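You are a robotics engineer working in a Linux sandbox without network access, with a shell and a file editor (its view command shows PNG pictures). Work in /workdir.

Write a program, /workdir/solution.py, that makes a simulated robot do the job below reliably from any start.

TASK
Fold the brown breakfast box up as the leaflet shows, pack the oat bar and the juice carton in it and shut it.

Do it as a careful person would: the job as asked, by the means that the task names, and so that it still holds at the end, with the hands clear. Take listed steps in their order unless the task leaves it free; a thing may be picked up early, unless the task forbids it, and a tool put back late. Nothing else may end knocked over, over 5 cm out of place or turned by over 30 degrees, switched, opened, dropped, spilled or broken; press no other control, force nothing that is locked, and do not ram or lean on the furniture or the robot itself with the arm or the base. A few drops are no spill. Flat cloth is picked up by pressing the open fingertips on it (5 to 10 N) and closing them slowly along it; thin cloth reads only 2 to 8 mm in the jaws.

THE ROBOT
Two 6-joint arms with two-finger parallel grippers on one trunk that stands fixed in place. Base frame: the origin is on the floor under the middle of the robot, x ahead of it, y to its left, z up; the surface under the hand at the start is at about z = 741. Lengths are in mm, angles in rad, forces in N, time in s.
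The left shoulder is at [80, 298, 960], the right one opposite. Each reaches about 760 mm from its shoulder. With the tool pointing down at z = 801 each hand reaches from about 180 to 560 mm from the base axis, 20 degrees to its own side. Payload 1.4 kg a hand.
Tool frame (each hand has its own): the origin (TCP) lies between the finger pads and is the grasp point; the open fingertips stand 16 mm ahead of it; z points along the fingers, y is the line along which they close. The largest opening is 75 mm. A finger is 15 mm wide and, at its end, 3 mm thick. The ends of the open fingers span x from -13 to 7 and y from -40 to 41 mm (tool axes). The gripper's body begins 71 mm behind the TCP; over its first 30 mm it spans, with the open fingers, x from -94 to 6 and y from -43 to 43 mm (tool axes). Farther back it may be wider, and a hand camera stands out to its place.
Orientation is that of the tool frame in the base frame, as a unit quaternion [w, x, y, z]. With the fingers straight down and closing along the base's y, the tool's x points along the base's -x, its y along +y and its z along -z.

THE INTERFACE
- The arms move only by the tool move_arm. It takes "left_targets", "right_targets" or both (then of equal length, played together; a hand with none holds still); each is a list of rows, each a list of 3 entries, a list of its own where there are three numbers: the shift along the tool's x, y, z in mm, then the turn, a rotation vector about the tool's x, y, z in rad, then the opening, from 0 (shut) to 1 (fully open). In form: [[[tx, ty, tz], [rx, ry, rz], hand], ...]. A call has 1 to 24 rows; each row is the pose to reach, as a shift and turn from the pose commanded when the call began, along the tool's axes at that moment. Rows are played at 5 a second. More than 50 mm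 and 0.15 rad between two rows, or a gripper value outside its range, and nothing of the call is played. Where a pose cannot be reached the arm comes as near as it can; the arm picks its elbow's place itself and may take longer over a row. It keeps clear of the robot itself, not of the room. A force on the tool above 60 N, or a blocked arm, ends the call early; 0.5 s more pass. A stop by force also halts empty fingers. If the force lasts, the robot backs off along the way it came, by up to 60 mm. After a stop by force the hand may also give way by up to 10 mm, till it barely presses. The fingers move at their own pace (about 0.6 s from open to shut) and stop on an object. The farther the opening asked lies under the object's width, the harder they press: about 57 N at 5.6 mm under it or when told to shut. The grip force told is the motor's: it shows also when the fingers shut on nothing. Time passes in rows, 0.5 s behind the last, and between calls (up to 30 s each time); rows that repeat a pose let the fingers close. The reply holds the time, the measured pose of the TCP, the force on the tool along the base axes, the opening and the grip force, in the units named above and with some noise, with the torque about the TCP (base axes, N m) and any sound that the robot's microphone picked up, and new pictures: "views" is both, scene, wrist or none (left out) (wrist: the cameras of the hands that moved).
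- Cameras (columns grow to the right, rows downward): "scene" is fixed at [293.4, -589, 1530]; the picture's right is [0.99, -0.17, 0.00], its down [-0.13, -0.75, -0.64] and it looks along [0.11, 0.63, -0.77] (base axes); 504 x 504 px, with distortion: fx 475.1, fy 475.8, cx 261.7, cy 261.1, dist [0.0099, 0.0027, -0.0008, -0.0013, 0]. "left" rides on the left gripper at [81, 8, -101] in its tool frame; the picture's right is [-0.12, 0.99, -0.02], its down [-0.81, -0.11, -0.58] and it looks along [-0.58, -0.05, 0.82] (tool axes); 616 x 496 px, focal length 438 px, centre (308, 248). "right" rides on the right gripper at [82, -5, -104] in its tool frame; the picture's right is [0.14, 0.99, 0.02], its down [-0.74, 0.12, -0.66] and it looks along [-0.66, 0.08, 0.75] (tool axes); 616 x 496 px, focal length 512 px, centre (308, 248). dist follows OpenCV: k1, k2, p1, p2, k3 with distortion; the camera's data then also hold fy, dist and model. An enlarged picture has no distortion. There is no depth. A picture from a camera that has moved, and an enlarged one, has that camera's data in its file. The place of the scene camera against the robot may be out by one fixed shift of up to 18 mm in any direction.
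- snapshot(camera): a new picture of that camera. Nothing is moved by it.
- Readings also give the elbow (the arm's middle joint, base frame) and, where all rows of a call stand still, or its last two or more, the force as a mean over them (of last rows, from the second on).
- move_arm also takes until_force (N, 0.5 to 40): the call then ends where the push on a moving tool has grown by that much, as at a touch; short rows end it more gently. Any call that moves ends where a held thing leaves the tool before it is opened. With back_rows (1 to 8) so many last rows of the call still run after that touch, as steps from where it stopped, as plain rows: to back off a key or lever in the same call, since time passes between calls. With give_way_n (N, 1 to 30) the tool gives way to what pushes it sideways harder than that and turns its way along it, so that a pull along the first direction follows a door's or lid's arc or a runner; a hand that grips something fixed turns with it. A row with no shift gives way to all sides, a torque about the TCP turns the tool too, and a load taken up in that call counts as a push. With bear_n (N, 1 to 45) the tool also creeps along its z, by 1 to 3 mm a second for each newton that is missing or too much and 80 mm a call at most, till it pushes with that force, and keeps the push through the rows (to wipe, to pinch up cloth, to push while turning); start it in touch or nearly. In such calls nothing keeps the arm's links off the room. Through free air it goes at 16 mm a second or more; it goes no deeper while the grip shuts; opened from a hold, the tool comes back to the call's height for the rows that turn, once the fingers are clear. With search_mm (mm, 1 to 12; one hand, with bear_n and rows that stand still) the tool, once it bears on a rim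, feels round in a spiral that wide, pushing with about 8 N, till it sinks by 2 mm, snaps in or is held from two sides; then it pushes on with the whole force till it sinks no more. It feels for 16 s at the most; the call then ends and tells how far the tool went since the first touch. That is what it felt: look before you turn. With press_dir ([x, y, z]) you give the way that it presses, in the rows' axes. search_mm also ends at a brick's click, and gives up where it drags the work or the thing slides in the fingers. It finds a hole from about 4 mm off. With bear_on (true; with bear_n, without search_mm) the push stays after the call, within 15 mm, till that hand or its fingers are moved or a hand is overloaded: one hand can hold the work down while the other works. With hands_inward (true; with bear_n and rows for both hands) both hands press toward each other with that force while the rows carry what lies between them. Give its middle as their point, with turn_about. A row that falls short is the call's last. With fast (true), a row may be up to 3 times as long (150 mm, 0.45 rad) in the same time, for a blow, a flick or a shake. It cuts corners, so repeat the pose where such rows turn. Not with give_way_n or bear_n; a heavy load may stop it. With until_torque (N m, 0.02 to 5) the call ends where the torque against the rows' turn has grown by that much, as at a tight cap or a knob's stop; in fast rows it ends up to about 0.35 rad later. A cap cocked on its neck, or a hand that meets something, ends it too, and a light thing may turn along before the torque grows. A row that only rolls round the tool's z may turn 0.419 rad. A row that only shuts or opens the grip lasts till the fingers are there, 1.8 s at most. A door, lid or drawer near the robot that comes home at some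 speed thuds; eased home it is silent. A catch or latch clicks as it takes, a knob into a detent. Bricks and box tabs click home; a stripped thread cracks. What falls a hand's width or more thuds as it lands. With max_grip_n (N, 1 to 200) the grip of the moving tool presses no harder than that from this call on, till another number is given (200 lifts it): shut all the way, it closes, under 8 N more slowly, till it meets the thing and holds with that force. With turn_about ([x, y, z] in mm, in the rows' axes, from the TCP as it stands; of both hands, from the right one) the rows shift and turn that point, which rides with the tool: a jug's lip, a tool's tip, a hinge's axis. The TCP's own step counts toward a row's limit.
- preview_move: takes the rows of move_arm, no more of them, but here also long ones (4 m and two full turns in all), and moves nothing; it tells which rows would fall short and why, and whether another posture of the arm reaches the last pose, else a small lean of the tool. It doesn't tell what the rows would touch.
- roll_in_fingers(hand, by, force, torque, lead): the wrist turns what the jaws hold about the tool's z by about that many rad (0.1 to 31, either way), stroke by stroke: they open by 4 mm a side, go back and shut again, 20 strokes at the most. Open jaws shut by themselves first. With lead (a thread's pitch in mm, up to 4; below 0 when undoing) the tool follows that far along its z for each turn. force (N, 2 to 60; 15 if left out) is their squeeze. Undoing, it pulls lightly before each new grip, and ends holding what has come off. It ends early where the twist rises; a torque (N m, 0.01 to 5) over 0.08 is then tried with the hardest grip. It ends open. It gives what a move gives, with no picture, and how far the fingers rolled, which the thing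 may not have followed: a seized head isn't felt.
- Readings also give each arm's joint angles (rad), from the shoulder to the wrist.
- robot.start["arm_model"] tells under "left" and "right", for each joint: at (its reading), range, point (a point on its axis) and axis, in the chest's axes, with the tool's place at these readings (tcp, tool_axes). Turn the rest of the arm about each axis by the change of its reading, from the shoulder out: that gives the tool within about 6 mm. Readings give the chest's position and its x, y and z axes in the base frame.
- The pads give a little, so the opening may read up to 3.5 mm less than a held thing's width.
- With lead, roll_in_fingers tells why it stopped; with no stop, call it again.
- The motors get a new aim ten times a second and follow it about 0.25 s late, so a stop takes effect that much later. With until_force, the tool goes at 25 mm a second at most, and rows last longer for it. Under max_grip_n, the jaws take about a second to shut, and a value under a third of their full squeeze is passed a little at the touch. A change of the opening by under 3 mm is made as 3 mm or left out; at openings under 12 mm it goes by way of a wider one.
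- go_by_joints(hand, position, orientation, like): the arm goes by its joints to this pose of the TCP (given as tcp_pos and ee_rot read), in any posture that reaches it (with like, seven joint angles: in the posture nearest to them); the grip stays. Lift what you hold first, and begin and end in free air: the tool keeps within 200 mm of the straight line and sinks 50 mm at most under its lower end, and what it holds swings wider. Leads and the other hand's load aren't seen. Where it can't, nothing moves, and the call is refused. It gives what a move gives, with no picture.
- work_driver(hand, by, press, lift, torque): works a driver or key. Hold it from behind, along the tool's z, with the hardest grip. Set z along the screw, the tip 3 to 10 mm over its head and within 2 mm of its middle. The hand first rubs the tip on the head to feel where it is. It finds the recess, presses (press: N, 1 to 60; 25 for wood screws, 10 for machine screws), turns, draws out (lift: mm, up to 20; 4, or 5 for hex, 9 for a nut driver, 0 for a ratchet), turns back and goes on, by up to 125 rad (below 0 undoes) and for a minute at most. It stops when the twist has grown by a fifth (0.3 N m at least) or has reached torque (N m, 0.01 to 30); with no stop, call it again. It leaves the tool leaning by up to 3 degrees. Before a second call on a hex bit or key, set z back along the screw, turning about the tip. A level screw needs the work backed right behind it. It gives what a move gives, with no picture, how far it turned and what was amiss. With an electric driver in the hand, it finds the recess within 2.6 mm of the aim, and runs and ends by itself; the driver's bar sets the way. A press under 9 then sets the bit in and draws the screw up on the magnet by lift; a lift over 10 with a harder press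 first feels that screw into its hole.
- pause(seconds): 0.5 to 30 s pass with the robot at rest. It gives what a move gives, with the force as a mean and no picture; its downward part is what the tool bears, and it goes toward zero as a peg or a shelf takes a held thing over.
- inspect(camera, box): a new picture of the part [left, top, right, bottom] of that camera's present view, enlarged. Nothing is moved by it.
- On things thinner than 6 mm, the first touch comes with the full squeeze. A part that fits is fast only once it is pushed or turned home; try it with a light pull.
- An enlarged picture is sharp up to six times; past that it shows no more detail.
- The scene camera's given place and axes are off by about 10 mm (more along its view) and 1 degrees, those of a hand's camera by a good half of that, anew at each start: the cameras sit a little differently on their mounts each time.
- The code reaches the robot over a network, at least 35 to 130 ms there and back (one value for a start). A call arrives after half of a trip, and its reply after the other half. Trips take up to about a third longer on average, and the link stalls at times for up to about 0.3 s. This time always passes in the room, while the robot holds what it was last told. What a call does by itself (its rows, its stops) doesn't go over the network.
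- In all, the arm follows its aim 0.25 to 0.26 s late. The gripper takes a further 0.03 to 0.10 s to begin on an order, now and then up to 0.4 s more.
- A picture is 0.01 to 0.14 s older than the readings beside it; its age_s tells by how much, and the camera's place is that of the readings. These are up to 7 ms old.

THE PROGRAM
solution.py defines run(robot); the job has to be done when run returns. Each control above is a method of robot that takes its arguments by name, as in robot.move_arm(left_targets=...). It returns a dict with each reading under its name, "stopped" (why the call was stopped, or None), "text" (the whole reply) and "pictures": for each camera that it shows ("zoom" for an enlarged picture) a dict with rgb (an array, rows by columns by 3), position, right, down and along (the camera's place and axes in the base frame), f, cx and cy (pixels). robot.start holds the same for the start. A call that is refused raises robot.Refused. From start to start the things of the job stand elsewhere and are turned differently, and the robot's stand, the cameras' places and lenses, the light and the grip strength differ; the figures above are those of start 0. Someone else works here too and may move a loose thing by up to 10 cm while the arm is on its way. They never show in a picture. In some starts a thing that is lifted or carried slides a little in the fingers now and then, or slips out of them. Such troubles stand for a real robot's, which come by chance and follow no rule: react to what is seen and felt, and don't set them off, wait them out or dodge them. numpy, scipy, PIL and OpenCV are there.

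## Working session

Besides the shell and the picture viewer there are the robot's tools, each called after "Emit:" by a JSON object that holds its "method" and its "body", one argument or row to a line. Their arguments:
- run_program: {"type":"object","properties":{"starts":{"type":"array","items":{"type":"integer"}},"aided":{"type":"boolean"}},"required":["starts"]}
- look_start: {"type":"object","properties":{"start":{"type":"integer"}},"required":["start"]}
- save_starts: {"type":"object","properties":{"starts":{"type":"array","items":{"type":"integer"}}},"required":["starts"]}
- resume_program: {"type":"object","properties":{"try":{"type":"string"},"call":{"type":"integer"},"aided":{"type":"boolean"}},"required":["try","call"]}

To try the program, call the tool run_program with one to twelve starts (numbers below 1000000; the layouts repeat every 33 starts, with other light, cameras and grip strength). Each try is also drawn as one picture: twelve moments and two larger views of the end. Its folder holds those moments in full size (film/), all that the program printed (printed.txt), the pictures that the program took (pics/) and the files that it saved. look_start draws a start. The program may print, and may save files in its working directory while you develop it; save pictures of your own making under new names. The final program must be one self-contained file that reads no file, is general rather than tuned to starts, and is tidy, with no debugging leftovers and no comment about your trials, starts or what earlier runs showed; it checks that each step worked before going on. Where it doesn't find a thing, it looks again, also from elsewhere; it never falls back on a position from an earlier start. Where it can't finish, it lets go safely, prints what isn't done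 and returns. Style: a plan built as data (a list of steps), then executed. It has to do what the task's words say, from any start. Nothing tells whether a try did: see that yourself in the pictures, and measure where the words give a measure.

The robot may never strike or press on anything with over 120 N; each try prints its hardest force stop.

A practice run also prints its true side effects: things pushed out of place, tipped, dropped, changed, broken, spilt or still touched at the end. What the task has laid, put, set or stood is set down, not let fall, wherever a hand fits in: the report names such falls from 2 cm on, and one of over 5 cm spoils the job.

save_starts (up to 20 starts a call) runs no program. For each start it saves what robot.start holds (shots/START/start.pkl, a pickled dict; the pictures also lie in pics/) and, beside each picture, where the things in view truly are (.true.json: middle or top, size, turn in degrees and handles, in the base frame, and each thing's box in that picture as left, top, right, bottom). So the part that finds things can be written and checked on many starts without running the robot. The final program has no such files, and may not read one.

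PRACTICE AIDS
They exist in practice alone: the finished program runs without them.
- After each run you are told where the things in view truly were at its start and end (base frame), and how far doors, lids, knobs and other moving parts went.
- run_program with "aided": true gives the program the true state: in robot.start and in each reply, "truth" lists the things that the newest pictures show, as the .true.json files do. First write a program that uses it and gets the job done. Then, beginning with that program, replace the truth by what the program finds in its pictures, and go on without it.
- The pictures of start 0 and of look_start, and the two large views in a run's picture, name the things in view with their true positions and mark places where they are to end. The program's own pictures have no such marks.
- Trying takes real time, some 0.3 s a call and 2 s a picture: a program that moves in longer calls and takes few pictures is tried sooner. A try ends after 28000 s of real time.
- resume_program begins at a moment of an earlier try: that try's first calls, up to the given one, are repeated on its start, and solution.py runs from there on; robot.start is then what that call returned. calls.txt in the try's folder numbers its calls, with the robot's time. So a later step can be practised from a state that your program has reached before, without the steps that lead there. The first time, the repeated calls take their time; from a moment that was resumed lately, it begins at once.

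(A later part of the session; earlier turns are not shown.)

```bash
cd /workdir && cat src/a_geom.py src/b_box.py src/c_arm.py
```

```text
"""Folds the breakfast box, packs the oat bar and the juice carton in it and shuts it.

Lengths are in mm, forces in N, joint angles in rad and all other angles in degrees. Poses are
4 x 4 matrices. The box frame has its origin on the table under the middle of the box's floor,
X toward its right wall, Y toward its lid and Z up. `side` is +1 for right and -1 for left.
"""
import copy
import itertools
import re
from collections import namedtuple
from contextlib import suppress
from functools import partial

import cv2
import numpy as np
from numpy.linalg import inv, norm
from scipy.optimize import least_squares, nnls
from scipy.spatial.transform import Rotation


class Trouble(Exception):
    """A step cannot be carried out as planned."""


class Slip(Trouble):
    """What was between the fingers has left them."""


# ---------------------------------------------------------------------------------- geometry

def sin(degrees):
    return np.sin(np.radians(degrees))


def cos(degrees):
    return np.cos(np.radians(degrees))


def wrap(degrees, period=360):
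    return (degrees + period / 2) % period - period / 2


def unit(vectors):
    return vectors / (norm(vectors, axis=-1, keepdims=True) + 1e-12)


def shift(x=0., y=0., z=0.):
    pose = np.eye(4)
    pose[:3, 3] = x, y, z
    return pose


def spin(axis, radians):
    """Turns about the x, y or z axis (0, 1, 2), one for each angle given."""
    pose = np.empty(np.shape(radians) + (4, 4))
    pose[...] = np.eye(4)
    i, j = (axis + 1) % 3, (axis + 2) % 3
    pose[..., i, i] = pose[..., j, j] = np.cos(radians)
    pose[..., j, i] = np.sin(radians)
    pose[..., i, j] = -pose[..., j, i]
    return pose


def rx(degrees):
    return spin(0, np.radians(degrees))


def ry(degrees):
    return spin(1, np.radians(degrees))


def rz(degrees):
    return spin(2, np.radians(degrees))


def turn(vector):
    pose = np.eye(4)
    pose[:3, :3] = cv2.Rodrigues(np.array(vector, float))[0]
    return pose


def about(point, rotation):
    return shift(*point) @ rotation @ inv(shift(*point))


def rotvec(pose):
    return Rotation.from_matrix(pose[:3, :3]).as_rotvec()


def heading(pose):
    return np.degrees(np.arctan2(pose[1, 0], pose[0, 0]))


def apply(pose, points):
    return np.asarray(points, float) @ pose[:3, :3].T + pose[:3, 3]


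def blend(start, end, share):
    pose = start @ turn(share * rotvec(inv(start) @ end))
    pose[:3, 3] += share * (end[:3, 3] - start[:3, 3])
    return pose


def apart(first, second):
    """The distance (mm) and the turn (degrees) between two poses."""
    return norm(first[:3, 3] - second[:3, 3]), np.degrees(norm(rotvec(inv(first) @ second)))


X, Y, Z = np.eye(3)
BASE = np.eye(4)
DOWN = np.diag([-1., 1, -1, 1])


def aim(camera_side, lean_toward=0, lean=0):
    """A hand pointing down with its camera toward one bearing, its wrist leaning toward another."""
    return rz(lean_toward) @ ry(lean) @ rz(camera_side + 180 - lean_toward) @ DOWN


def mirrored(side, pose):
    """A right hand's pose in the box frame, or for the left side its mirror image."""
    return np.diag([side, 1, 1, 1]) @ pose @ np.diag([1, side, 1, 1])


Block = namedtuple("Block", "pose half")


# ----------------------------------------------------------------------------------- the box

THICK = 3.
NAMES = {1: "right", -1: "left"}
Panel = namedtuple("Panel", "parent outward hinge outline")


def rectangle(x0, x1, y0, y1):
    return np.array([(x0, y0), (x1, y0), (x1, y1), (x0, y1)], float)


def die_cut():
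    """The panels of the flat blank, each after the one that it hangs on."""
    def symmetric(half):
        return half + [(-x, y) for x, y in half[::-1]]

    front = symmetric([(105, -66.5), (105, -135.3), (10.8, -135.3), (9.4, -130), (4.5, -125.2)])
    flap = symmetric([(92.3, 265.3), (92.3, 306), (90.8, 314), (86, 322), (78.5, 326.7), (69.5, 328.4)])
    ear = np.array([(105, 70), (163, 70), (167, 73.8), (167, 117.5), (142, 130.6), (105, 133.2)])
    inner = [(184.1, 63.3), (250.3, 60.6), (250.3, 48.6), (253.3, 46), (253.3, 24), (250.3, 21.7)]
    inner = np.array(inner + [(x, -y) for x, y in inner[::-1]])
    wing = np.array([(97, 138.6), (107, 139.8), (116.5, 144.2), (125, 150.5), (137, 163.3),
                     (148.5, 179), (156.8, 194), (156.8, 237.3), (97, 259)])
    rows = [("floor", None, (0, 0), 0, rectangle(-108.3, 108.3, -66.5, 66.5)),
            ("front wall", "floor", (0, -1), 66.5, front),
            ("back wall", "floor", (0, 1), 66.5, rectangle(-105, 105, 66.5, 135.8)),
            ("lid", "back wall", (0, 1), 135.8, rectangle(-97, 97, 135.8, 265.3)),
            ("flap", "lid", (0, 1), 265.3, flap)]
    for side, name in NAMES.items():
        out, flip = (side, 0), (side, 1)
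        rows += [(f"{name} front ear", "front wall", out, 105, ear * (side, -1)),
                 (f"{name} back ear", "back wall", out, 105, ear * flip),
                 (f"{name} outer wall", "floor", out, 108.3, rectangle(108.3, 177.4, -67.8, 67.8) * flip),
                 (f"{name} wall top", f"{name} outer wall", out, 177.4, rectangle(177.4, 184.1, -63.6, 63.6) * flip),
                 (f"{name} inner wall", f"{name} wall top", out, 184.1, inner * flip),
                 (f"{name} wing", "lid", out, 96.8, wing * flip)]
    panels = {}
    for name, parent, outward, hinge, outline in rows:
        outline = np.array(outline, float)
        anticlockwise = cv2.contourArea(outline.astype("f"), True) > 0
        panels[name] = Panel(parent, np.array([*outward, 0.]), hinge, outline if anticlockwise else outline[::-1])
    return panels


PANELS = die_cut()
CREASES = list(PANELS)[1:]


def crease(name):
    """A point on a panel's crease and the axis that it folds about, in the flat blank."""
    outward = PANELS[name].outward
    return outward * PANELS[name].hinge + (0, 0, THICK / 2), np.array([outward[1], -outward[0], 0])


def folded(angles):
    """For each panel, the pose that takes it from the flat blank to its folded place."""
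    poses = {"floor": np.eye(4)}
    for name in CREASES:
        poses[name] = poses[PANELS[name].parent]
        if angles.get(name):
            point, axis = crease(name)
            fold = turn(axis * np.radians(angles[name]))
            fold[:3, 3] = point - fold[:3, :3] @ point
            poses[name] = poses[name] @ fold
    return poses


def swung(name, *angles):
    """The same for one panel, given the angles of the creases from the floor out to it."""
    return folded(dict(zip([other for other in CREASES if hangs_on(name, other)], angles)))[name]


def hangs_on(name, other):
    return name is not None and (name == other or hangs_on(PANELS[name].parent, other))


class Box:
    """Where the box is believed to be, and how far each crease is believed to be folded."""

    def __init__(self, pose, angles=None):
        self.pose = pose
        self.angles = {**dict.fromkeys(CREASES, 0.), **(angles or {})}

    def panels(self):
        return {name: self.pose @ pose for name, pose in folded(self.angles).items()}

    def blocks(self):
        blocks = []
        for name, pose in self.panels().items():
            low, high = PANELS[name].outline.min(0), PANELS[name].outline.max(0)
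            blocks.append(Block(pose @ shift(*(low + high) / 2, THICK / 2), np.r_[(high - low) / 2, THICK / 2]))
        return blocks


# ---------------------------------------------------------------------------------- the arms

FULL = 75.
TIP = shift(0.5, 0, 14)
TOOL = shift(-44, 0, -166.3) @ DOWN
LOWEST = np.array([-2.583, -1.536, .035, -1.536, .035, -2.059])
HIGHEST = np.array([3.019, 2.059, 3.054, 1.536, 3.107, 2.059])
STIFFNESS = np.array([80, 80, 80, 10, 10, 10.])               # N m per rad
FRICTION = np.array([6, 7.6, 6.8, 20, 19, 20]) / 1e3          # rad that a moving joint trails
LOAD_FRICTION = np.array([0, 2.15, 2.15, 10, 12, 0]) / 1e3    # the same, per N m of load
FLEX = np.array([1, 1.2, 0, 6, 6, 6]) / 1e3                   # rad per N m that the motor doesn't read
PLAY = np.array([2.8, 2.8, 2.8, 6.5, 6.5, 6.5]) / 1e3         # rad of backlash to either side
MASSES = [(1, (0, 0, 132), 1.5), (2, (122, 0, 50), 1.), (3, (0, 0, -50), .5), (4, (0, 0, -35), .4),
          (5, (0, 0, -75), .7)]
SLACK = .15
TRUNK = Block(shift(58, 0, 830), np.array([100, 360, 45]))

# Balls that cover an arm: link, x, y, z, radius, and which way the ball moves as the jaws open.
BALLS = np.array(
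    [(1, 0, 0, z, 44, 0) for z in (130, 200, 264)]
    + [(2, x, 0, 60, r, 0) for x, r in ((30, 36), (80, 35), (125, 35), (165, 35), (205, 42), (248, 48))]
    + [(3, 44, 0, -36, 37, 0), (3, 71, 0, -76, 38, 0), (4, 5, 0, 0, 37, 0)]
    + [(6, -43, 0, -145, 33, 0), (6, -44, 0, -110, 32, 0)]
    + [(6, x, y, -86, 15, 0) for x in (-82, -45, -8) for y in (-30, 30)]
    + [(6, x, 0, z, r, 0) for x, z, r in ((25, -108, 9), (45, -110, 8), (65, -114, 8), (90, -118, 17))]
    + [(6, x, y * jaw, z, r, jaw) for jaw in (-1, 1) for x, y, z, r in
       ((0, 1, 9, 5), (-3, 2, -5, 6), (-10, 4, -22, 10), (-3, 10, -52, 12), (-40, 8, -50, 12), (-82, 12, -65, 10))],
    float)


class Arm:
    """Kinematics of one arm, its calibration, and what it was last told."""

    def __init__(self, side, reply):
        self.side, self.name = side, NAMES[side]
        self.shoulder = np.array([60, -300 * side, 960.])
        self.joints = [(shift(*self.shoulder), 2, side, 0), (shift(20), 1, 1, 0), (shift(z=264), 1, 1, np.pi / 2),
                       (shift(245, 0, 60), 1, 1, np.pi / 2), (shift(z=-74), 0, -side, np.pi / 2),
                       (np.eye(4), 2, -side, 0)]
        self.set_errors(np.zeros(23))
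        self.friction, self.sag = np.ones(6), np.zeros(6)
        self.read(reply)
        self.command, self.wanted = self.q.copy(), self.q.copy()
        self.motion, self.trim, self.wrench = np.zeros(6), np.zeros(6), np.zeros(6)
        self.goal, self.opening = self.tip(), FULL
        self.in_step = False

    def set_errors(self, errors):
        """Takes the errors of the shoulder's place, the camera's mount, the joints' zeros, flex and play."""
        self.errors = errors
        self.base = shift(*errors[3:6]) @ about(self.shoulder, turn((errors[:3] + (0, -16, 0)) / 1e3))
        self.mount = shift(*errors[9:12]) @ turn(errors[6:9] / 1e3)
        self.zeros = errors[12:18] / 1e3
        self.flex = FLEX + np.r_[0, errors[[18, 19, 20, 20, 20]]] / 1e3
        self.play = PLAY + np.repeat(errors[21:], 3) / 1e3

    def read(self, reply):
        pose = shift(*reply[f"{self.name}_tcp_pos"])
        pose[:3, :3] = Rotation.from_quat(np.roll(reply[f"{self.name}_ee_rot"], -1)).as_matrix()
        q = self.inverse(pose)
        self.q = np.delete(reply[f"{self.name}_joint angles"], 2) if q is None else q
        self.width, self.squeeze = reply[f"{self.name}_opening"], reply[f"{self.name}_grip_force"]

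    def frames(self, q):
        """The poses of the six links and the tool, for one set of joint angles or many."""
        pose, frames = np.eye(4), []
        for (offset, axis, sign, zero), angle in zip(self.joints, np.transpose(q)):
            pose = pose @ offset @ spin(axis, sign * (angle - zero))
            frames.append(pose)
        return np.stack(frames + [pose @ TOOL], -3)

    def tool(self, q):
        return self.frames(q)[-1]

    def inverse(self, tool):
        wrist = tool @ inv(TOOL)
        x, y, z = wrist[:3, 3] - self.shoulder
        bearing = np.arctan2(y, x)
        rest = spin(2, -bearing) @ wrist
        pitch, roll = np.arctan2(rest[0, 2], rest[2, 2]), np.arctan2(rest[1, 0], rest[1, 1])
        out, up = np.hypot(x, y) - 20 + 74 * np.sin(pitch), z + 74 * np.cos(pitch)
        upper, fore = 264, np.hypot(245, 60)
        bend = (out ** 2 + up ** 2 - upper ** 2 - fore ** 2) / (2 * upper * fore)
        if abs(bend) > 1:
            return None
        lift = np.arctan2(out, up) - np.arctan2(fore * np.sqrt(1 - bend ** 2), upper + fore * bend)
        elbow = np.arccos(bend) + np.arctan2(60, 245)
        return np.array([self.side * bearing, lift, elbow, pitch + np.pi - lift - elbow,
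                         np.pi / 2 + self.side * np.arcsin(np.clip(rest[1, 2], -1, 1)), -self.side * roll])

    def statics(self, q):
        """The torques of gravity on the joints, and the Jacobian (m, rad) of the fingertips."""
        frames = self.frames(q)
        axes = np.array([sign * frame[:3, axis] for (_, axis, sign, _), frame in zip(self.joints, frames)])
        origins, gravity = frames[:6, :3, 3], np.zeros(6)
        for link, centre, mass in MASSES:
            lever = apply(frames[link], centre) - origins
            gravity[:link + 1] += (9.81e-3 * mass * (lever[:, 0] * axes[:, 1] - lever[:, 1] * axes[:, 0]))[:link + 1]
        return gravity, np.hstack([np.cross(axes, (frames[6] @ TIP)[:3, 3] - origins) / 1e3, axes]).T

    def true_joints(self, q, motion=0, wrench=np.zeros(6)):
        gravity, jacobian = self.statics(q)
        load = gravity - jacobian.T @ wrench
        return q + self.zeros + self.flex * load + self.play * np.clip(load / .25 - motion, -1, 1)

    def tip(self):
        """Where the middle between the fingertips truly is."""
        return self.base @ self.tool(self.true_joints(self.q, self.motion, self.wrench)) @ TIP

    def solve(self, tip, slack=0.):
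        """The joint readings that put the fingertips at a pose, or None if it is out of reach.

        A wrist joint at its end may leave the hand's turn short by `slack` rad.
        """
        exact = self.inverse(inv(self.base) @ tip @ inv(TIP))
        if exact is None:
            return None
        exact = 2 * exact - self.true_joints(exact)
        q = exact.clip(LOWEST + .07, HIGHEST - .07)
        if (abs(q - exact) > np.repeat((0, slack), 3)).any():
            return None
        for _ in range(2 * int((q != exact).any())):
            lack = ((self.tool(exact) - self.tool(q)) @ TIP)[:3, 3]
            q[:3] += np.linalg.solve(self.statics(q)[1][:3, :3], lack / 1e3)
        return q

    def order(self, q, wrench):
        """The command that brings the soft joints to q while the hand exerts a wrench."""
        self.motion = np.clip(self.motion + (q - self.wanted) / .002, -1, 1)
        self.wanted, self.wrench = q, wrench
        gravity, jacobian = self.statics(q)
        torque = jacobian.T @ wrench
        lead = self.motion * self.friction * (FRICTION + LOAD_FRICTION * abs(gravity - torque))
        lead += self.true_joints(q) - self.true_joints(q, self.motion, wrench)
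        return np.clip(q + lead + (torque - self.sag * gravity) / STIFFNESS + self.trim, LOWEST + .04, HIGHEST - .04)

    def lack(self):
        """What the joints still lack of the posture that is wanted."""
        return self.true_joints(self.wanted) - self.true_joints(self.q, self.motion, self.wrench)

    def halt(self):
        """Drops what was wanted, so that the next move begins where the hand is."""
        self.wanted, self.goal, self.wrench, self.trim = self.q, self.tip(), np.zeros(6), np.zeros(6)

    def off_goal(self):
        return apart(self.tip(), self.goal)[0]

    def insist(self, share=.7):
        """Makes the next commands lead by more, where something holds the hand back."""
        self.trim = np.clip(self.trim + share * self.lack(), -.12, .12)

    def relax(self):
        self.trim = np.zeros(6)

    def learn_lag(self, views):
        """Learns each joint's friction and sag from how far it lagged its command in some views."""
        lags = np.array([view.command - view.q for view in views])
        gravity = np.array([self.statics(view.q)[0] for view in views])
        rubs = np.array([view.motion for view in views]) * (FRICTION + LOAD_FRICTION * abs(gravity))
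        for joint, noise in enumerate(FRICTION / 3):
            causes = np.c_[rubs[:, joint], -gravity[:, joint] / STIFFNESS[joint]] / noise
            rows, values = np.vstack([causes, np.diag([3, 25])]), np.r_[lags[:, joint] / noise, 3, 0]
            self.friction[joint], self.sag[joint] = np.linalg.lstsq(rows, values, rcond=None)[0]

    def balls(self, q, opening):
        local = np.c_[BALLS[:, 1:4], np.ones(len(BALLS))]
        local[:, 1] += BALLS[:, 5] * opening / 2
        frames = self.base @ self.frames(q + self.zeros)
        return np.einsum("...kij,kj->...ki", frames[..., BALLS[:, 0].astype(int), :3, :], local)


class Router:
    """Finds a way through free air for one arm, by its joints."""

    def __init__(self, arm, other, blocks, opening):
        self.arm, self.opening = arm, opening
        self.other = other.balls(other.q, other.opening)
        self.to_block = inv(np.array([block.pose for block in [TRUNK] + blocks]))[:, :3]
        self.half = np.array([block.half for block in [TRUNK] + blocks])

    def gaps(self, q):
        """For each posture, the gap to each block and to the other arm."""
        balls, radii = self.arm.balls(q, self.opening), BALLS[:, 4]
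        local = np.einsum("bij,nkj->nkbi", self.to_block[..., :3], balls[:, 6:]) + self.to_block[..., 3]
        blocks = (norm(np.maximum(abs(local) - self.half, 0), axis=-1) - radii[6:, None]).min(1)
        other = (norm(balls[:, :, None] - self.other, axis=-1) - radii[:, None] - radii).min((1, 2))
        return np.c_[blocks, other - 18]

    def length(self, start, end):
        return norm(self.arm.balls(start, 0) - self.arm.balls(end, 0), axis=-1).max(-1)

    def route(self, start, end):
        """The postures to pass, ending with `end`. Near its ends the way may be as tight as they are."""
        ends = np.array([start, end])
        at_ends = self.gaps(ends) - 2

        def free(first, second, margin):
            q = np.linspace(first, second, int(self.length(first, second) / 14) + 3)
            allowed = [gap + .25 * self.length(q, posture)[:, None] for posture, gap in zip(ends, at_ends)]
            return (self.gaps(q) >= np.minimum(np.minimum(*allowed), margin)).all()

        if free(start, end, 22):
            return [end]
        random = np.random.default_rng(0)
        detours = [(out, -up, fold * up, 0, 0, 0) for out in (.25, 0, -.25, -.5) for up in (.05, .3, .6) for fold in (0, 1)]
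        detours += list(random.normal(size=(30, 6)) * random.uniform(.1, .45, (30, 1)))
        vias = (np.linspace(start, end, 5)[:, None] + detours).reshape(-1, 6)
        vias = vias.clip(LOWEST + (1, .9, .45, .5, .25, .15), HIGHEST - (1, .3, .4, .1, .25, .15))
        vias = vias[self.gaps(vias).min(1) > 22]
        vias = vias[np.argsort(self.length(vias, start) + self.length(vias, end))]
        for margin in (22, 10):
            after, before = [], []
            for via in vias:
                from_start, to_end = free(start, via, margin), free(via, end, margin)
                if from_start and to_end:
                    return [via, end]
                after += [via] * int(from_start)
                before += [via] * int(to_end)
            for first, second in itertools.product(after[:45:3], before[:45:3]):
                if free(first, second, margin):
                    return [first, second, end]
        raise Trouble(f"the {self.arm.name} arm finds no free way")


# A waypoint: the fingertips' pose, the opening, and the force and moment (N m) to exert there.
# A pose or an opening that is left out stays as it is.
At = namedtuple("At", "pose opening force moment", defaults=(None, None, (0, 0, 0), (0, 0, 0)))


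class Rig:
    """Moves the arms along true poses, making up for their soft joints."""

    def __init__(self, robot):
        self.robot = robot
        self.arms = {side: Arm(side, robot.start) for side in NAMES}
        self.clicks = 0

    def call(self, control, **arguments):
        try:
            reply = getattr(self.robot, control)(**arguments)
        except self.robot.Refused as refusal:
            raise Trouble(f"{control} was refused: {refusal}") from refusal
        if "left_tcp_pos" in reply:
            for arm in self.arms.values():
                arm.read(reply)
        self.clicks += sum(line.count("click") for line in reply["text"].splitlines() if line.startswith("heard"))
        return reply

    def play(self, rows, laden=False, **options):
        """Sends {arm: [(joint command, opening), ...]} to the robot. `laden` tells that a thing is carried.

        The robot also stops where card merely slides off a finger. The rows then go on from there.
        """
        stops = 0
        while any(rows.values()):
            targets = {}
            for arm, steps in rows.items():
                start = inv(arm.tool(arm.command))
                moves = [(start @ arm.tool(q), opening) for q, opening in steps[:24]]
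                targets[f"{arm.name}_targets"] = [[move[:3, 3].tolist(), rotvec(move).tolist(), opening / FULL]
                                                  for move, opening in moves]
            reply = self.call("move_arm", **targets, **options)
            reason = reply["stopped"] or "out of reach" in reply["text"] and "a pose was out of reach"
            if not reason:
                for arm, steps in rows.items():
                    arm.command = steps[:24][-1][0]
                rows = {arm: steps[24:] for arm, steps in rows.items()}
                continue
            slid, stops = re.search(r"row (\d+).*held thing", reason), stops + 1
            first, count = int(slid[1]) - 1 if slid else 0, max(map(len, rows.values()))
            rows = {arm: rows.get(arm, [(arm.command, arm.opening)] * count)[first:] for arm in self.arms.values()}
            for arm in rows:
                arm.command, arm.in_step = arm.q, False  # after a stop both arms hold where they are
            lost = any(f"{arm.name} hand" in reason and steps[0][1] == 0 and not 1.3 < arm.width < 11
                       for arm, steps in rows.items())
            if not slid or lost or laden or stops > 8:
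                for arm in rows:
                    arm.halt()
                raise (Slip if slid else Trouble)(reason)
            lead_in = {arm: [] for arm in rows}
            self.extend(lead_in, {arm: steps[0][0] for arm, steps in rows.items()})
            rows = {arm: [(q, steps[0][1]) for q, _ in lead_in[arm]] + steps for arm, steps in rows.items()}

    @staticmethod
    def extend(rows, commands):
        """Adds one command for each arm to the rows, in as many rows as the robot needs for it."""
        last = {arm: rows[arm][-1][0] if rows[arm] else arm.command for arm in rows}
        steps = np.array([apart(arm.tool(last[arm]), arm.tool(commands[arm])) for arm in rows])
        count = int((steps / (46, 8)).max()) + 1
        for arm in rows:
            rows[arm] += [(q, arm.opening) for q in np.linspace(last[arm], commands[arm], count + 1)[1:]]

    def move(self, paths, frame, speed=150, dwell=0, **options):
        """Takes arms together along straight lines through their waypoints, given in a frame."""
        rows = {arm: [] for arm in paths}
        for index in range(max(map(len, paths.values()))):
            legs, seconds = {}, 0
            for arm, path in paths.items():
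                point = path[min(index, len(path) - 1)]
                point = point if isinstance(point, At) else At(point)
                goal = arm.goal if point.pose is None else frame @ point.pose
                wrench = np.r_[frame[:3, :3] @ point.force, frame[:3, :3] @ point.moment]
                arm.opening = arm.opening if point.opening is None else float(point.opening)
                legs[arm] = arm.goal, goal, arm.wrench, wrench
                distance, angle = apart(arm.goal, goal)
                seconds = max(seconds, distance / speed, angle / 35, norm((wrench - arm.wrench)[:3]) / 20)
            for share in np.linspace(0, 1, max(1, int(np.ceil(5 * seconds - .01))) + 1)[1:]:
                commands = {}
                for arm, (start, goal, before, after) in legs.items():
                    arm.goal = blend(start, goal, share)
                    q = arm.solve(arm.goal, SLACK)
                    if q is None:
                        raise Trouble(f"the {arm.name} arm cannot reach {arm.goal[:3, 3].round()}")
                    commands[arm] = arm.order(q, before + share * (after - before))
                self.extend(rows, commands)
        self.play({arm: steps + steps[-1:] * dwell for arm, steps in rows.items()}, **options)

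    def resume_step(self, arm):
        """Gives an arm in free air an absolute command, so that the relative ones add up again."""
        tool = arm.tool(arm.command)
        self.call("go_by_joints", hand=arm.name, position=tool[:3, 3].tolist(),
                  orientation=np.roll(Rotation.from_matrix(tool[:3, :3]).as_quat(), 1).tolist(),
                  like=np.insert(arm.command, 2, 0).tolist())
        arm.in_step = True

    def travel(self, arm, tip, blocks, opening=None):
        """Takes an arm through free air to a pose, round the blocks and the other arm."""
        end = arm.solve(tip, SLACK)
        if end is None:
            raise Trouble(f"the {arm.name} arm cannot reach {tip[:3, 3].round()}")
        opening = arm.opening if opening is None else float(opening)
        router = Router(arm, self.arms[-arm.side], blocks, max(opening, arm.opening))
        route = router.route(arm.wanted, end)
        if not arm.in_step:
            self.resume_step(arm)
        rows, arm.opening, arm.goal, arm.trim = {arm: []}, opening, tip, np.zeros(6)
        for via in route:
            start = arm.wanted
            count = int(max(router.length(start, via) / 26, norm(via - start) / .1)) + 3
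            for share in (1 - cos(np.linspace(0, 180, count)[1:])) / 2:
                self.extend(rows, {arm: arm.order(start + share * (via - start), np.zeros(6))})
        self.play({arm: rows[arm] + rows[arm][-1:]})

    def settle(self, arm):
        """Works off what a hand still lacks of its goal."""
        for _ in range(2):
            error = arm.lack()
            if arm.off_goal() < .8:
                return
            off = abs(error) > np.array([1, 1, 1, 2, 2, 6]) * 1.2e-3
            onward = np.sign(error) * arm.motion > .9
            arm.motion = np.where(off, np.sign(error), arm.motion)
            fresh = np.where(onward, arm.command + error, arm.order(arm.wanted, arm.wrench))
            rows = {arm: []}
            self.extend(rows, {arm: np.where(off, fresh, arm.command)})
            self.play({arm: rows[arm] + rows[arm][-1:]})
```

```bash
cd /workdir && cat src/f_job.py src/g_prepare.py
```

```text
# ----------------------------------------------------------------------------------- the job

ON_TABLE = (8, 8, 1, .3, .3, 2)  # how far a box that stands on the table may be off


class Job:
    """The robot, what it knows of the things, and the moves and looks that the steps are made of."""

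    def __init__(self, robot):
        self.rig = Rig(robot)
        self.arms = self.rig.arms
        self.cameras = {side: Camera(arm, robot.start["pictures"][arm.name]) for side, arm in self.arms.items()}
        self.items = breakfast()
        self.box = None
        self.holder = None  # the side whose hand holds the box
        self.level = 755.  # the table is no higher than this, till it has been seen
        self.near, self.far = 300., 640.  # between these the table is known to be there, and free of the leaflet's stand

    def blocks(self):
        table = Block(shift(500, 0, self.level - 50), np.array([400, 900, 50]))
        stand = Block(shift(self.far + 20, 0, self.level) @ ry(20) @ shift(50, 0, 200), np.array([50, 450, 200]))
        things = [item.block() for item in self.items.values() if item.pose is not None]
        return [table, stand] + things + (self.box.blocks() if self.box else [])

    def stand_at(self, x, y, angle):
        return shift(x, y, self.level) @ rz(angle)

    def bearing(self, side, point):
        """The direction from a point to an arm's shoulder."""
        x, y = self.arms[side].shoulder[:2] - point[:2]
        return np.degrees(np.arctan2(y, x))

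    def fly(self, side, pose, opening=None):
        self.rig.travel(self.arms[side], pose, self.blocks(), opening)

    def reach(self, side, pose, opening=None):
        """Goes through free air to a pose in the box frame."""
        self.fly(side, self.box.pose @ pose, opening)

    def rest(self, side):
        self.fly(side, shift(290, -390 * side, 950) @ aim(180), FULL)

    def go(self, side, *path, **options):
        """Goes straight through waypoints in the box frame."""
        self.together({side: path}, **options)

    def together(self, paths, frame=None, **options):
        frame = self.box.pose if frame is None else frame
        self.rig.move({self.arms[side]: path for side, path in paths.items()}, frame, **options)

    def miss(self, side):
        """Where a hand is, from its goal, along the box's axes."""
        arm = self.arms[side]
        return (arm.tip() - arm.goal)[:3, 3] @ self.box.pose[:3, :3]

    def pinch(self, *sides):
        """Shuts the fingers on card."""
        self.together({side: [At(opening=0)] for side in sides}, dwell=3, max_grip_n=200)
        self.check_pinch(*sides)

    def check_pinch(self, *sides):
        for side in sides:
            if self.arms[side].width < 1.3:
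                raise Trouble(f"the {NAMES[side]} hand does not hold the card")

    def let_go(self, side, opening=25, back=70):
        """Unloads a hand, opens it and draws it back along its fingers."""
        self.go(side, At(), At(opening=opening), dwell=2)
        if self.holder == side:
            self.holder = None
        self.go(side, self.arms[side].goal @ shift(z=-back), frame=BASE, speed=80, max_grip_n=200)

    def view(self, side):
        name = NAMES[side]
        picture = self.rig.call("snapshot", camera=name)["pictures"][name]
        return View(self.cameras[side], picture, self.arms[-side])

    def face(self, side, point, swing=0, lean_toward=0, lean=0, distance=300):
        """Aims a camera at a point, from as near to the given way as the arm can.

        The swing and the lean's direction count from the bearing of the shoulder.
        """
        arm, bearing = self.arms[side], self.bearing(side, point)
        router = Router(arm, self.arms[-side], self.blocks(), FULL)
        for ease, more in ((1, 0), (.85, 0), (.85, 10), (.6, 10), (.6, -15), (.4, 20), (0, 25), (0, 40)):
            orientation = aim(bearing + side * swing * ease, bearing + side * lean_toward * ease, lean + more)
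            pose = self.cameras[side].tip_to_see(point, orientation, distance)
            q = arm.solve(pose)
            if q is not None and q[1] > -.4 and .45 < q[2] < 2.8 and router.gaps(q[None]).min() > 25:
                self.fly(side, pose, FULL)
                return True
        return False

    def look(self, side, point, creases=None, loose=ON_TABLE, **ways):
        """Finds the box anew, aiming a camera at a point of it. `creases` tells how far each may be off."""
        return self.refit(self.views_of(side, point, **ways), creases, loose)

    def refit(self, views, creases=None, loose=ON_TABLE):
        """Fits the box as it is believed to be, and tries other angles for the creases that are in doubt."""
        def merit(fit):
            surprise = sum(abs(fit.box.angles[name] - self.box.angles[name]) / spread for name, spread in creases.items())
            sunk = max(0, self.level - 5 - min(block.pose[2, 3] for block in fit.box.blocks()))
            return cover.score(fit.box) + .15 * fit.agrees.sum() - .3 * (~fit.agrees).sum() - surprise - 20 * sunk

        creases, cover = creases or {}, Cover(views, self.level)
        fit = Fit(self.box, views, loose, creases)
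        if fit.support() < .6:
            fit = max(fit, Fit(cover.search(self.box), views, loose, creases), key=merit)
        for name, spread in creases.items():
            if spread > 5 and (fit.support(name) < .8 or fit.doubt(name) > 3):
                starts = [Box(fit.box.pose, {**fit.box.angles, name: self.box.angles[name] + step * spread})
                          for step in (-4.5, -3, -1.5, 1.5, 3, 4.5)]
                fit = max(fit, *(Fit(start, views, loose, creases) for start in starts), key=merit)
        return self.adopt(fit)

    def adopt(self, fit):
        if fit.support() < .5:
            raise Trouble("the box does not look as expected")
        self.box.pose = fit.box.pose
        self.box.angles.update(fit.box.angles)
        return fit

    def free_sides(self):
        return [side for side in NAMES if side != self.holder]

    def free_hands(self, keep=None):
        """Takes the hands, but for the one to keep, off whatever they touch."""
        for side, arm in self.arms.items():
            arm.halt()
            if side == keep and 1.3 < arm.width < 11:
                self.go(side, At(opening=0, force=-Z))
            elif self.box and arm.goal[2, 3] < self.level + 280:
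                for back in (60, 25, 0):
                    with suppress(Trouble):
                        self.let_go(side, min(arm.width + 14, FULL), back)
                        break

    def recover(self, creases):
        """Gets ready to try a step again: frees the hands and sees how the box and some creases stand."""
        self.free_hands(self.holder)
        for side in self.free_sides():
            self.rest(side)
        if self.box:
            middles = [block.pose[:3, 3] for name, block in zip(PANELS, Box(BASE, self.box.angles).blocks()) if name in creases]
            views = [view for side in self.free_sides()
                     for view in self.views_of(side, np.mean([(40 * side, 0, 40), *middles], 0))]
            self.refit(views, dict.fromkeys(creases, 15), (15, 15, 1, .5, .5, 5))

    def views_of(self, side, point, ways=((0, 0, 15), (55, 20, 15))):
        """Views of a point of the box from several ways."""
        return [self.view(side) for way in ways if self.face(side, apply(self.box.pose, point), *way)] or [self.view(side)]


# ------------------------------------------------------------------------------ getting ready

# For the right hand: where its camera stands and which way it looks.
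SURVEY = [(350, -220, -85), (250, -350, -10), (230, -150, 15), (300, -300, 80)]
# For the right hand: the offset of the point looked at, swing, way of the lean, lean, distance.
TOUR = [(90, 0, 90, 35, 40, 290), (90, 0, 60, 70, 20, 340), (90, 0, 90, 0, 50, 290), (0, 0, 80, 0, 30, 320),
        (0, -110, 60, -70, 50, 280), (60, 0, 90, -70, 50, 280), (0, -60, 0, -30, 10, 330), (60, 0, -90, -70, 20, 300),
        (60, 0, -90, 0, 0, 320), (90, 0, -90, 0, 40, 290), (0, -110, -90, 35, 50, 280), (0, -110, -30, 70, 50, 330),
        (0, 40, -90, 70, 55, 280)]

# For the right hand: where a thing may wait, the best place first.
ASIDE = [(585, -335), (500, -370), (400, -370), (520, -440), (400, -480)]
GENTLE = 4  # the grip on the things to pack


def survey(job, side):
    views = []
    for x, y, way in SURVEY:
        job.fly(side, shift(x + 80 * cos(way), side * (y + 80 * sin(way)), 975) @ aim(180 + side * way, 180, 3), FULL)
        views.append(job.view(side))
    job.rest(side)
    return views


def learn_the_place(job):
    """Finds the flat blank and the two things, and calibrates both arms on the blank."""
    for side in sorted(NAMES, key=lambda side: side * job.arms[side].goal[1, 3]):
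        job.rest(side)
    views = {side: survey(job, side) for side in NAMES}
    for side, camera in job.cameras.items():
        camera.learn_white(views[side])
    rough, _ = find_flat(views[1] + views[-1], shift(380, 0, 740), 280, range(-180, 180, 4))
    calibration = Calibration(list(job.cameras.values()), rough)
    middle = apply(rough, (0, 40, 0))
    for side, camera in job.cameras.items():
        for dx, dy, *way in TOUR:
            point = np.clip(middle[0], 370, 410) + dx, side * (np.clip(side * middle[1] - 60, -150, 30) + dy), 740
            if job.face(side, np.array(point), *way):
                views[side].append(job.view(side))
                calibration.add(views[side][-1])
        job.rest(side)
        camera.arm.learn_lag(views[side])
    if min(map(calibration.agreeing, job.cameras.values())) < 7:
        raise Trouble("the views of the blank do not agree")
    job.box, job.level = Box(calibration.place), calibration.place[2, 3]
    job.near, job.far = apply(job.box.pose, RIM_POINT)[:, 0].min() + 10, max(farthest(job.box.pose) + 8, 630)
    for arm in job.arms.values():
        arm.goal = arm.base @ arm.tool(arm.true_joints(arm.wanted)) @ TIP
    for view in views[1] + views[-1]:
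        view.pose = view.camera.pose(view)
    for item in job.items.values():
        guess_item(job, item, views[1] + views[-1])


def farthest(pose):
    return apply(pose, RIM_POINT)[:, 0].max()


def guess_item(job, item, views):
    """Takes the place that the most views agree on."""
    spots = [spot for view in views if (spot := item.spot(view, job.level))]
    if spots:
        def backing(spot):
            return sum(merit * max(0, 1 - norm(place - spot[1]) / 70) for merit, place, _ in spots)
        item.pose = shift(*max(spots, key=backing)[1])
    return bool(spots)


def side_of(job, item):
    return 1 if item.pose[1, 3] < job.box.pose[1, 3] else -1


def find_item(job, item):
    """Measures a thing from close by, and looks round for it if it is not there."""
    for _ in range(4):
        error = np.inf
        if item.pose is not None:
            side = side_of(job, item)
            views = [job.view(side) for swing in (55, -55) if job.face(side, item.pose[:3, 3], swing, distance=290)]
            error = item.measure(views, job.level)
        if error < 2.5:
            return
        if np.isinf(error):
            for side in job.free_sides():
                job.rest(side)
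            guess_item(job, item, [view for side in job.free_sides() for view in survey(job, side)])
    raise Trouble(f"the {item.name} is not to be found")


def grip_pose(item, flip, lean, slant=0):
    """The fingertips' pose in a thing's own frame, for a shallow grip across its middle."""
    orientation = rz(flip) @ rx(slant) @ aim(0, 0, lean)
    height = max(6.5 + item.size[1] / 2 * abs(sin(slant)), item.size[2] - 15) + .1 * lean
    along = orientation[:3, 2]
    return shift(*(0, 0, item.size[2] / 2) + along * (height - item.size[2] / 2) / along[2]) @ orientation


def take(job, item, grip):
    """Grips a thing. Gives up, with the hand above it, if it has been moved meanwhile."""
    side, before = side_of(job, item), item.pose
    arm, opening = job.arms[side], min(item.size[1] + 24, FULL)
    job.fly(side, before @ grip @ shift(z=-45), opening)
    if not item.seen_at(before, job.view(side), 6):
        return False
    job.go(side, grip, frame=before, speed=50)
    job.rig.settle(arm)
    job.go(side, At(opening=0), dwell=20, max_grip_n=GENTLE)
    if not holds(job, side, item):
        job.let_go(side, opening, 45)
        return False
    job.go(side, At(opening=arm.width - 1.5))  # jaws that are told to shut would crush a thing that slips in them
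    return True


def holds(job, side, item):
    arm = job.arms[side]
    return -8 < arm.width - item.size[1] < 14 and arm.squeeze > GENTLE / 3


def place_aside(job, side):
    """The best place beside the blank that it does not sweep over on its way to lying square."""
    places = [job.stand_at(x, y * side, job.bearing(side, (x, y * side))) for x, y in ASIDE]
    if job.box.angles["back wall"] > 45:
        return places[0]
    card = np.vstack([apply(stage, RIM_POINT) for stage in squaring(job, np.linspace(0, 1, 12))])
    return max(places, key=lambda place: min((abs(apply(inv(place), card)[:, :2]) - (60, 26)).max(1).min(), 15))


def is_aside(job, item):
    place = place_aside(job, side_of(job, item))
    return apart(place, item.pose)[0] < 25 and abs(wrap(heading(item.pose) - heading(place), 180)) < 25


def way_aside(job, item, side):
    """A grip, and the places and height by which it takes a thing aside or, failing that, nearer to hand.

    A thing that can only be gripped askew is not lifted, but slid.
    """
    arm, options = job.arms[side], []
    router = Router(arm, job.arms[-side], job.blocks()[1:2], FULL)
    for flip, lean, slant in itertools.product((0, 180), (-22, -10, 5, 15, 22, 28, 35), (0, 7, -7, 14, -14, 21, -21)):
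        grip, handy = grip_pose(item, flip, lean, slant), job.stand_at(440, -300 * side, 180 - flip)
        distance, angle = apart(item.pose, handy)
        goals = [(40, blend(item.pose, handy, 1 / max(1, distance / 110, angle / 60)))]
        goals += [(0, place_aside(job, side) @ rz(-flip))] * (abs(slant) < 10)
        for cost, goal in goals:
            places = [blend(item.pose, goal, share) for share in np.linspace(0, 1, 6)]
            postures = [arm.solve(place @ grip @ shift(z=-back)) for place in places for back in (0, 50)]
            if all(q is not None and q[2] > .45 for q in postures):
                room = router.gaps(np.array(postures)).min()
                cost += 2 * abs(slant) + abs(lean - 12) / 3 + max(0, 20 - room)
                options += [(cost, grip, places, 18 * (abs(slant) < 10))] * bool(room > 0)
    if not options:
        raise Trouble(f"the {item.name} is out of reach")
    return min(options, key=lambda option: option[0])[1:]


def put_aside(job, name):
    """Moves a thing, just above the table, to where it is out of the way and easy to take."""
    item = job.items[name]
    for _ in range(7):
        find_item(job, item)
        side = side_of(job, item)
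        if is_aside(job, item):
            return
        grip, places, lift = way_aside(job, item, side)
        if take(job, item, grip):
            carried = [At(place @ shift(z=lift) @ grip, force=(0, 0, item.weight * bool(lift))) for place in places]
            job.go(side, carried[0], *carried, frame=BASE, speed=80, laden=True)
            job.go(side, places[-1] @ grip, frame=BASE, speed=30)
            job.let_go(side, FULL, 50)
            item.pose = places[-1]
    raise Trouble(f"the {name} is still in the way")


# Where a fingertip can move the blank: x, y, the way that it pushes, and how far off that way it can push.
TOP_SEATS = [(x, y, 0, 120) for y, row in ((-95, (-70, 0, 70)), (0, (-215, -140, 140, 215)), (100, (-70, 0, 70)),
                                           (205, (-120, 0, 120)), (290, (0,))) for x in row]
RIM_SEATS = [(side * x, y, 90 + side * (way - 90), spread) for side in NAMES for x, y, way, spread in (
    (70, -139, 90, 18), (171, -105, 180, 18), (171, -72, 135, 58), (232, -65, 92, 18), (254, 0, 180, 18),
    (232, 65, -92, 18), (171, 72, -135, 58), (161, 215, 180, 18), (96, 264, -145, 50), (50, 332, -90, 18))]


def look_at_blank(job):
    views = [job.view(side) for side in NAMES
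             if job.face(side, apply(job.box.pose, (0, 40, 0)) - (0, 100 * side, 0), distance=320)]
    rough, _ = find_flat(views, job.box.pose, 140, range(-40, 41, 4))
    job.adopt(Fit(Box(job.stand_at(*rough[:2, 3], heading(rough))), views, (8, 8, .01, .01, .01, 3), idle=.5))


def squaring(job, shares):
    """Poses of the blank on its way to lying square before the robot, clear of the leaflet's stand."""
    stages = [blend(job.box.pose, job.stand_at(min(job.far - 330, 325), 10, -91), share) for share in shares]
    limit = max(job.far, farthest(job.box.pose))
    return [shift(min(0, limit - farthest(stage))) @ stage for stage in stages]


def square_blank(job):
    """Slides the blank till it lies before the robot with its lid pointing away.

    Two fingertips press on top of it. Where they slip on the card, they push on its rim instead.
    """
    def travelled(start, end):
        return (apply(end, RIM_POINT) - apply(start, RIM_POINT)).ravel()

    look_at_blank(job)
    on_top, overshoot = True, 1.1
    for attempt in range(12):
        distance, angle = apart(*squaring(job, (0, 1)))
        if distance < 10 + attempt and angle < 2.5 + attempt / 3:
            return
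        stages = squaring(job, np.linspace(0, min(overshoot, 40 / max(angle, 1), 170 / distance), 6))
        paths = slide_paths(job, stages, on_top)
        job.rest(-1)
        for side, path in paths.items():
            job.fly(side, path[0], 0)
        job.box = Box(stages[4])
        job.together(paths, frame=BASE, speed=55)
        look_at_blank(job)
        meant, made = travelled(stages[0], stages[-1]), travelled(stages[0], job.box.pose)
        followed = made @ meant / (meant @ meant)
        if followed < .4 and abs(meant).max() > 35:
            on_top, overshoot = not on_top, 1.1
        else:
            overshoot = 1 / np.clip(followed, .5, 1)
    raise Trouble("the blank does not slide into place")


def slide_paths(job, stages, on_top):
    """For both hands, waypoints that set a fingertip on or beside the blank, take it through the stages and leave it.

    Of the pairs of seats within reach, it takes the one that best overcomes the table's friction.
    """
    def wrench(point, force):
        (x, y, _), (fx, fy, _) = np.subtract(point, middle), force
        return fx, fy, (x * fy - y * fx) / radius

    def track(side, x, y, way, spread):
        def pose(stage, back=0, up=0):
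            return shift(*apply(stage @ shift(x, y) @ rz(way), (-back, 0, height + up))) @ aim(yaw, bearing, lean)

        arm, points = job.arms[side], np.array([apply(stage, (x, y, 0)) for stage in stages])
        bearing, lean = job.bearing(side, points[2]), np.interp(norm(points - arm.shoulder, axis=1).max(), (380, 520), (0, 20))
        yaw = bearing + 65 * side
        if not on_top:  # fingers that lie along a slit of the rim wedge in it
            yaw += np.clip(wrap(heading(stages[3]) + 90 - yaw, 180), -45, 45)
        poses = [pose(stages[0], run_up), *map(pose, stages)]
        postures = [arm.solve(each, SLACK) for each in poses]
        if any(q is None for q in postures) or points[:, 0].min() < job.near:
            return None
        if Router(arm, job.arms[-side], obstacles, 0).gaps(np.array(postures))[:, :-1].min() < 25:
            return None
        drags = unit(np.diff(np.vstack([2 * points[0] - points[1], points]), axis=0))
        inward = drags @ apply(rz(bearing), X)  # friction lifts a finger that is drawn in, and presses down one that is pushed out
        presses = np.full(len(drags), 7) if on_top else 1.7 + inward
        sliding = [At(each, force=pull * drag - press * Z) for each, drag, press in zip(poses[1:], drags, presses)]
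        path = [pose(stages[0], run_up, 25), poses[0], At(poses[0], force=-presses[0] * Z), *sliding, sliding[-1],
                At(poses[-1], force=-presses[-1] * Z), pose(stages[-1], run_up), pose(stages[-1], run_up, 28)]
        strain = max(norm(point[:2] - (400, stage[1, 3] * .6 - 190 * side)) for point, stage in zip(points, stages))
        pushes = [wrench((x, y, 0), apply(rz(way + off), X)) for off in (-spread, 0, spread)]
        return path, strain + 150 * (not on_top) * max(0, -inward.min()), pushes, arm.balls(np.array(postures), 0)

    def cost(pair):
        _, strains, pushes, (right, left) = zip(*pair)
        gap = (norm(right[:, :, None] - left[:, None], axis=-1) - BALLS[:, 4:5] - BALLS[:, 4]).min()
        lack = np.mean([nnls(np.vstack(pushes).T, need)[1] for need in needs])
        return sum(strains) + 100 * max(0, 55 - gap) + 2500 * lack

    seats, height, run_up, pull = (TOP_SEATS, 5, 0, 3.2) if on_top else (RIM_SEATS, 2, 18, 2)
    middle, radius, obstacles = np.array([0, 65, 0]), 150, job.blocks()[1:-len(PANELS)]
    steps = [inv(before) @ after for before, after in zip(stages[::2], stages[1::2])]
    needs = [unit(apply(step, middle) - middle + radius * rotvec(step)) for step in steps]
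    pairs = list(itertools.product(*(filter(None, [track(side, *seat) for seat in seats]) for side in NAMES)))
    if not pairs:
        raise Trouble("the blank is out of reach")
    return {side: path for side, (path, *_) in zip(NAMES, min(pairs, key=cost))}
```

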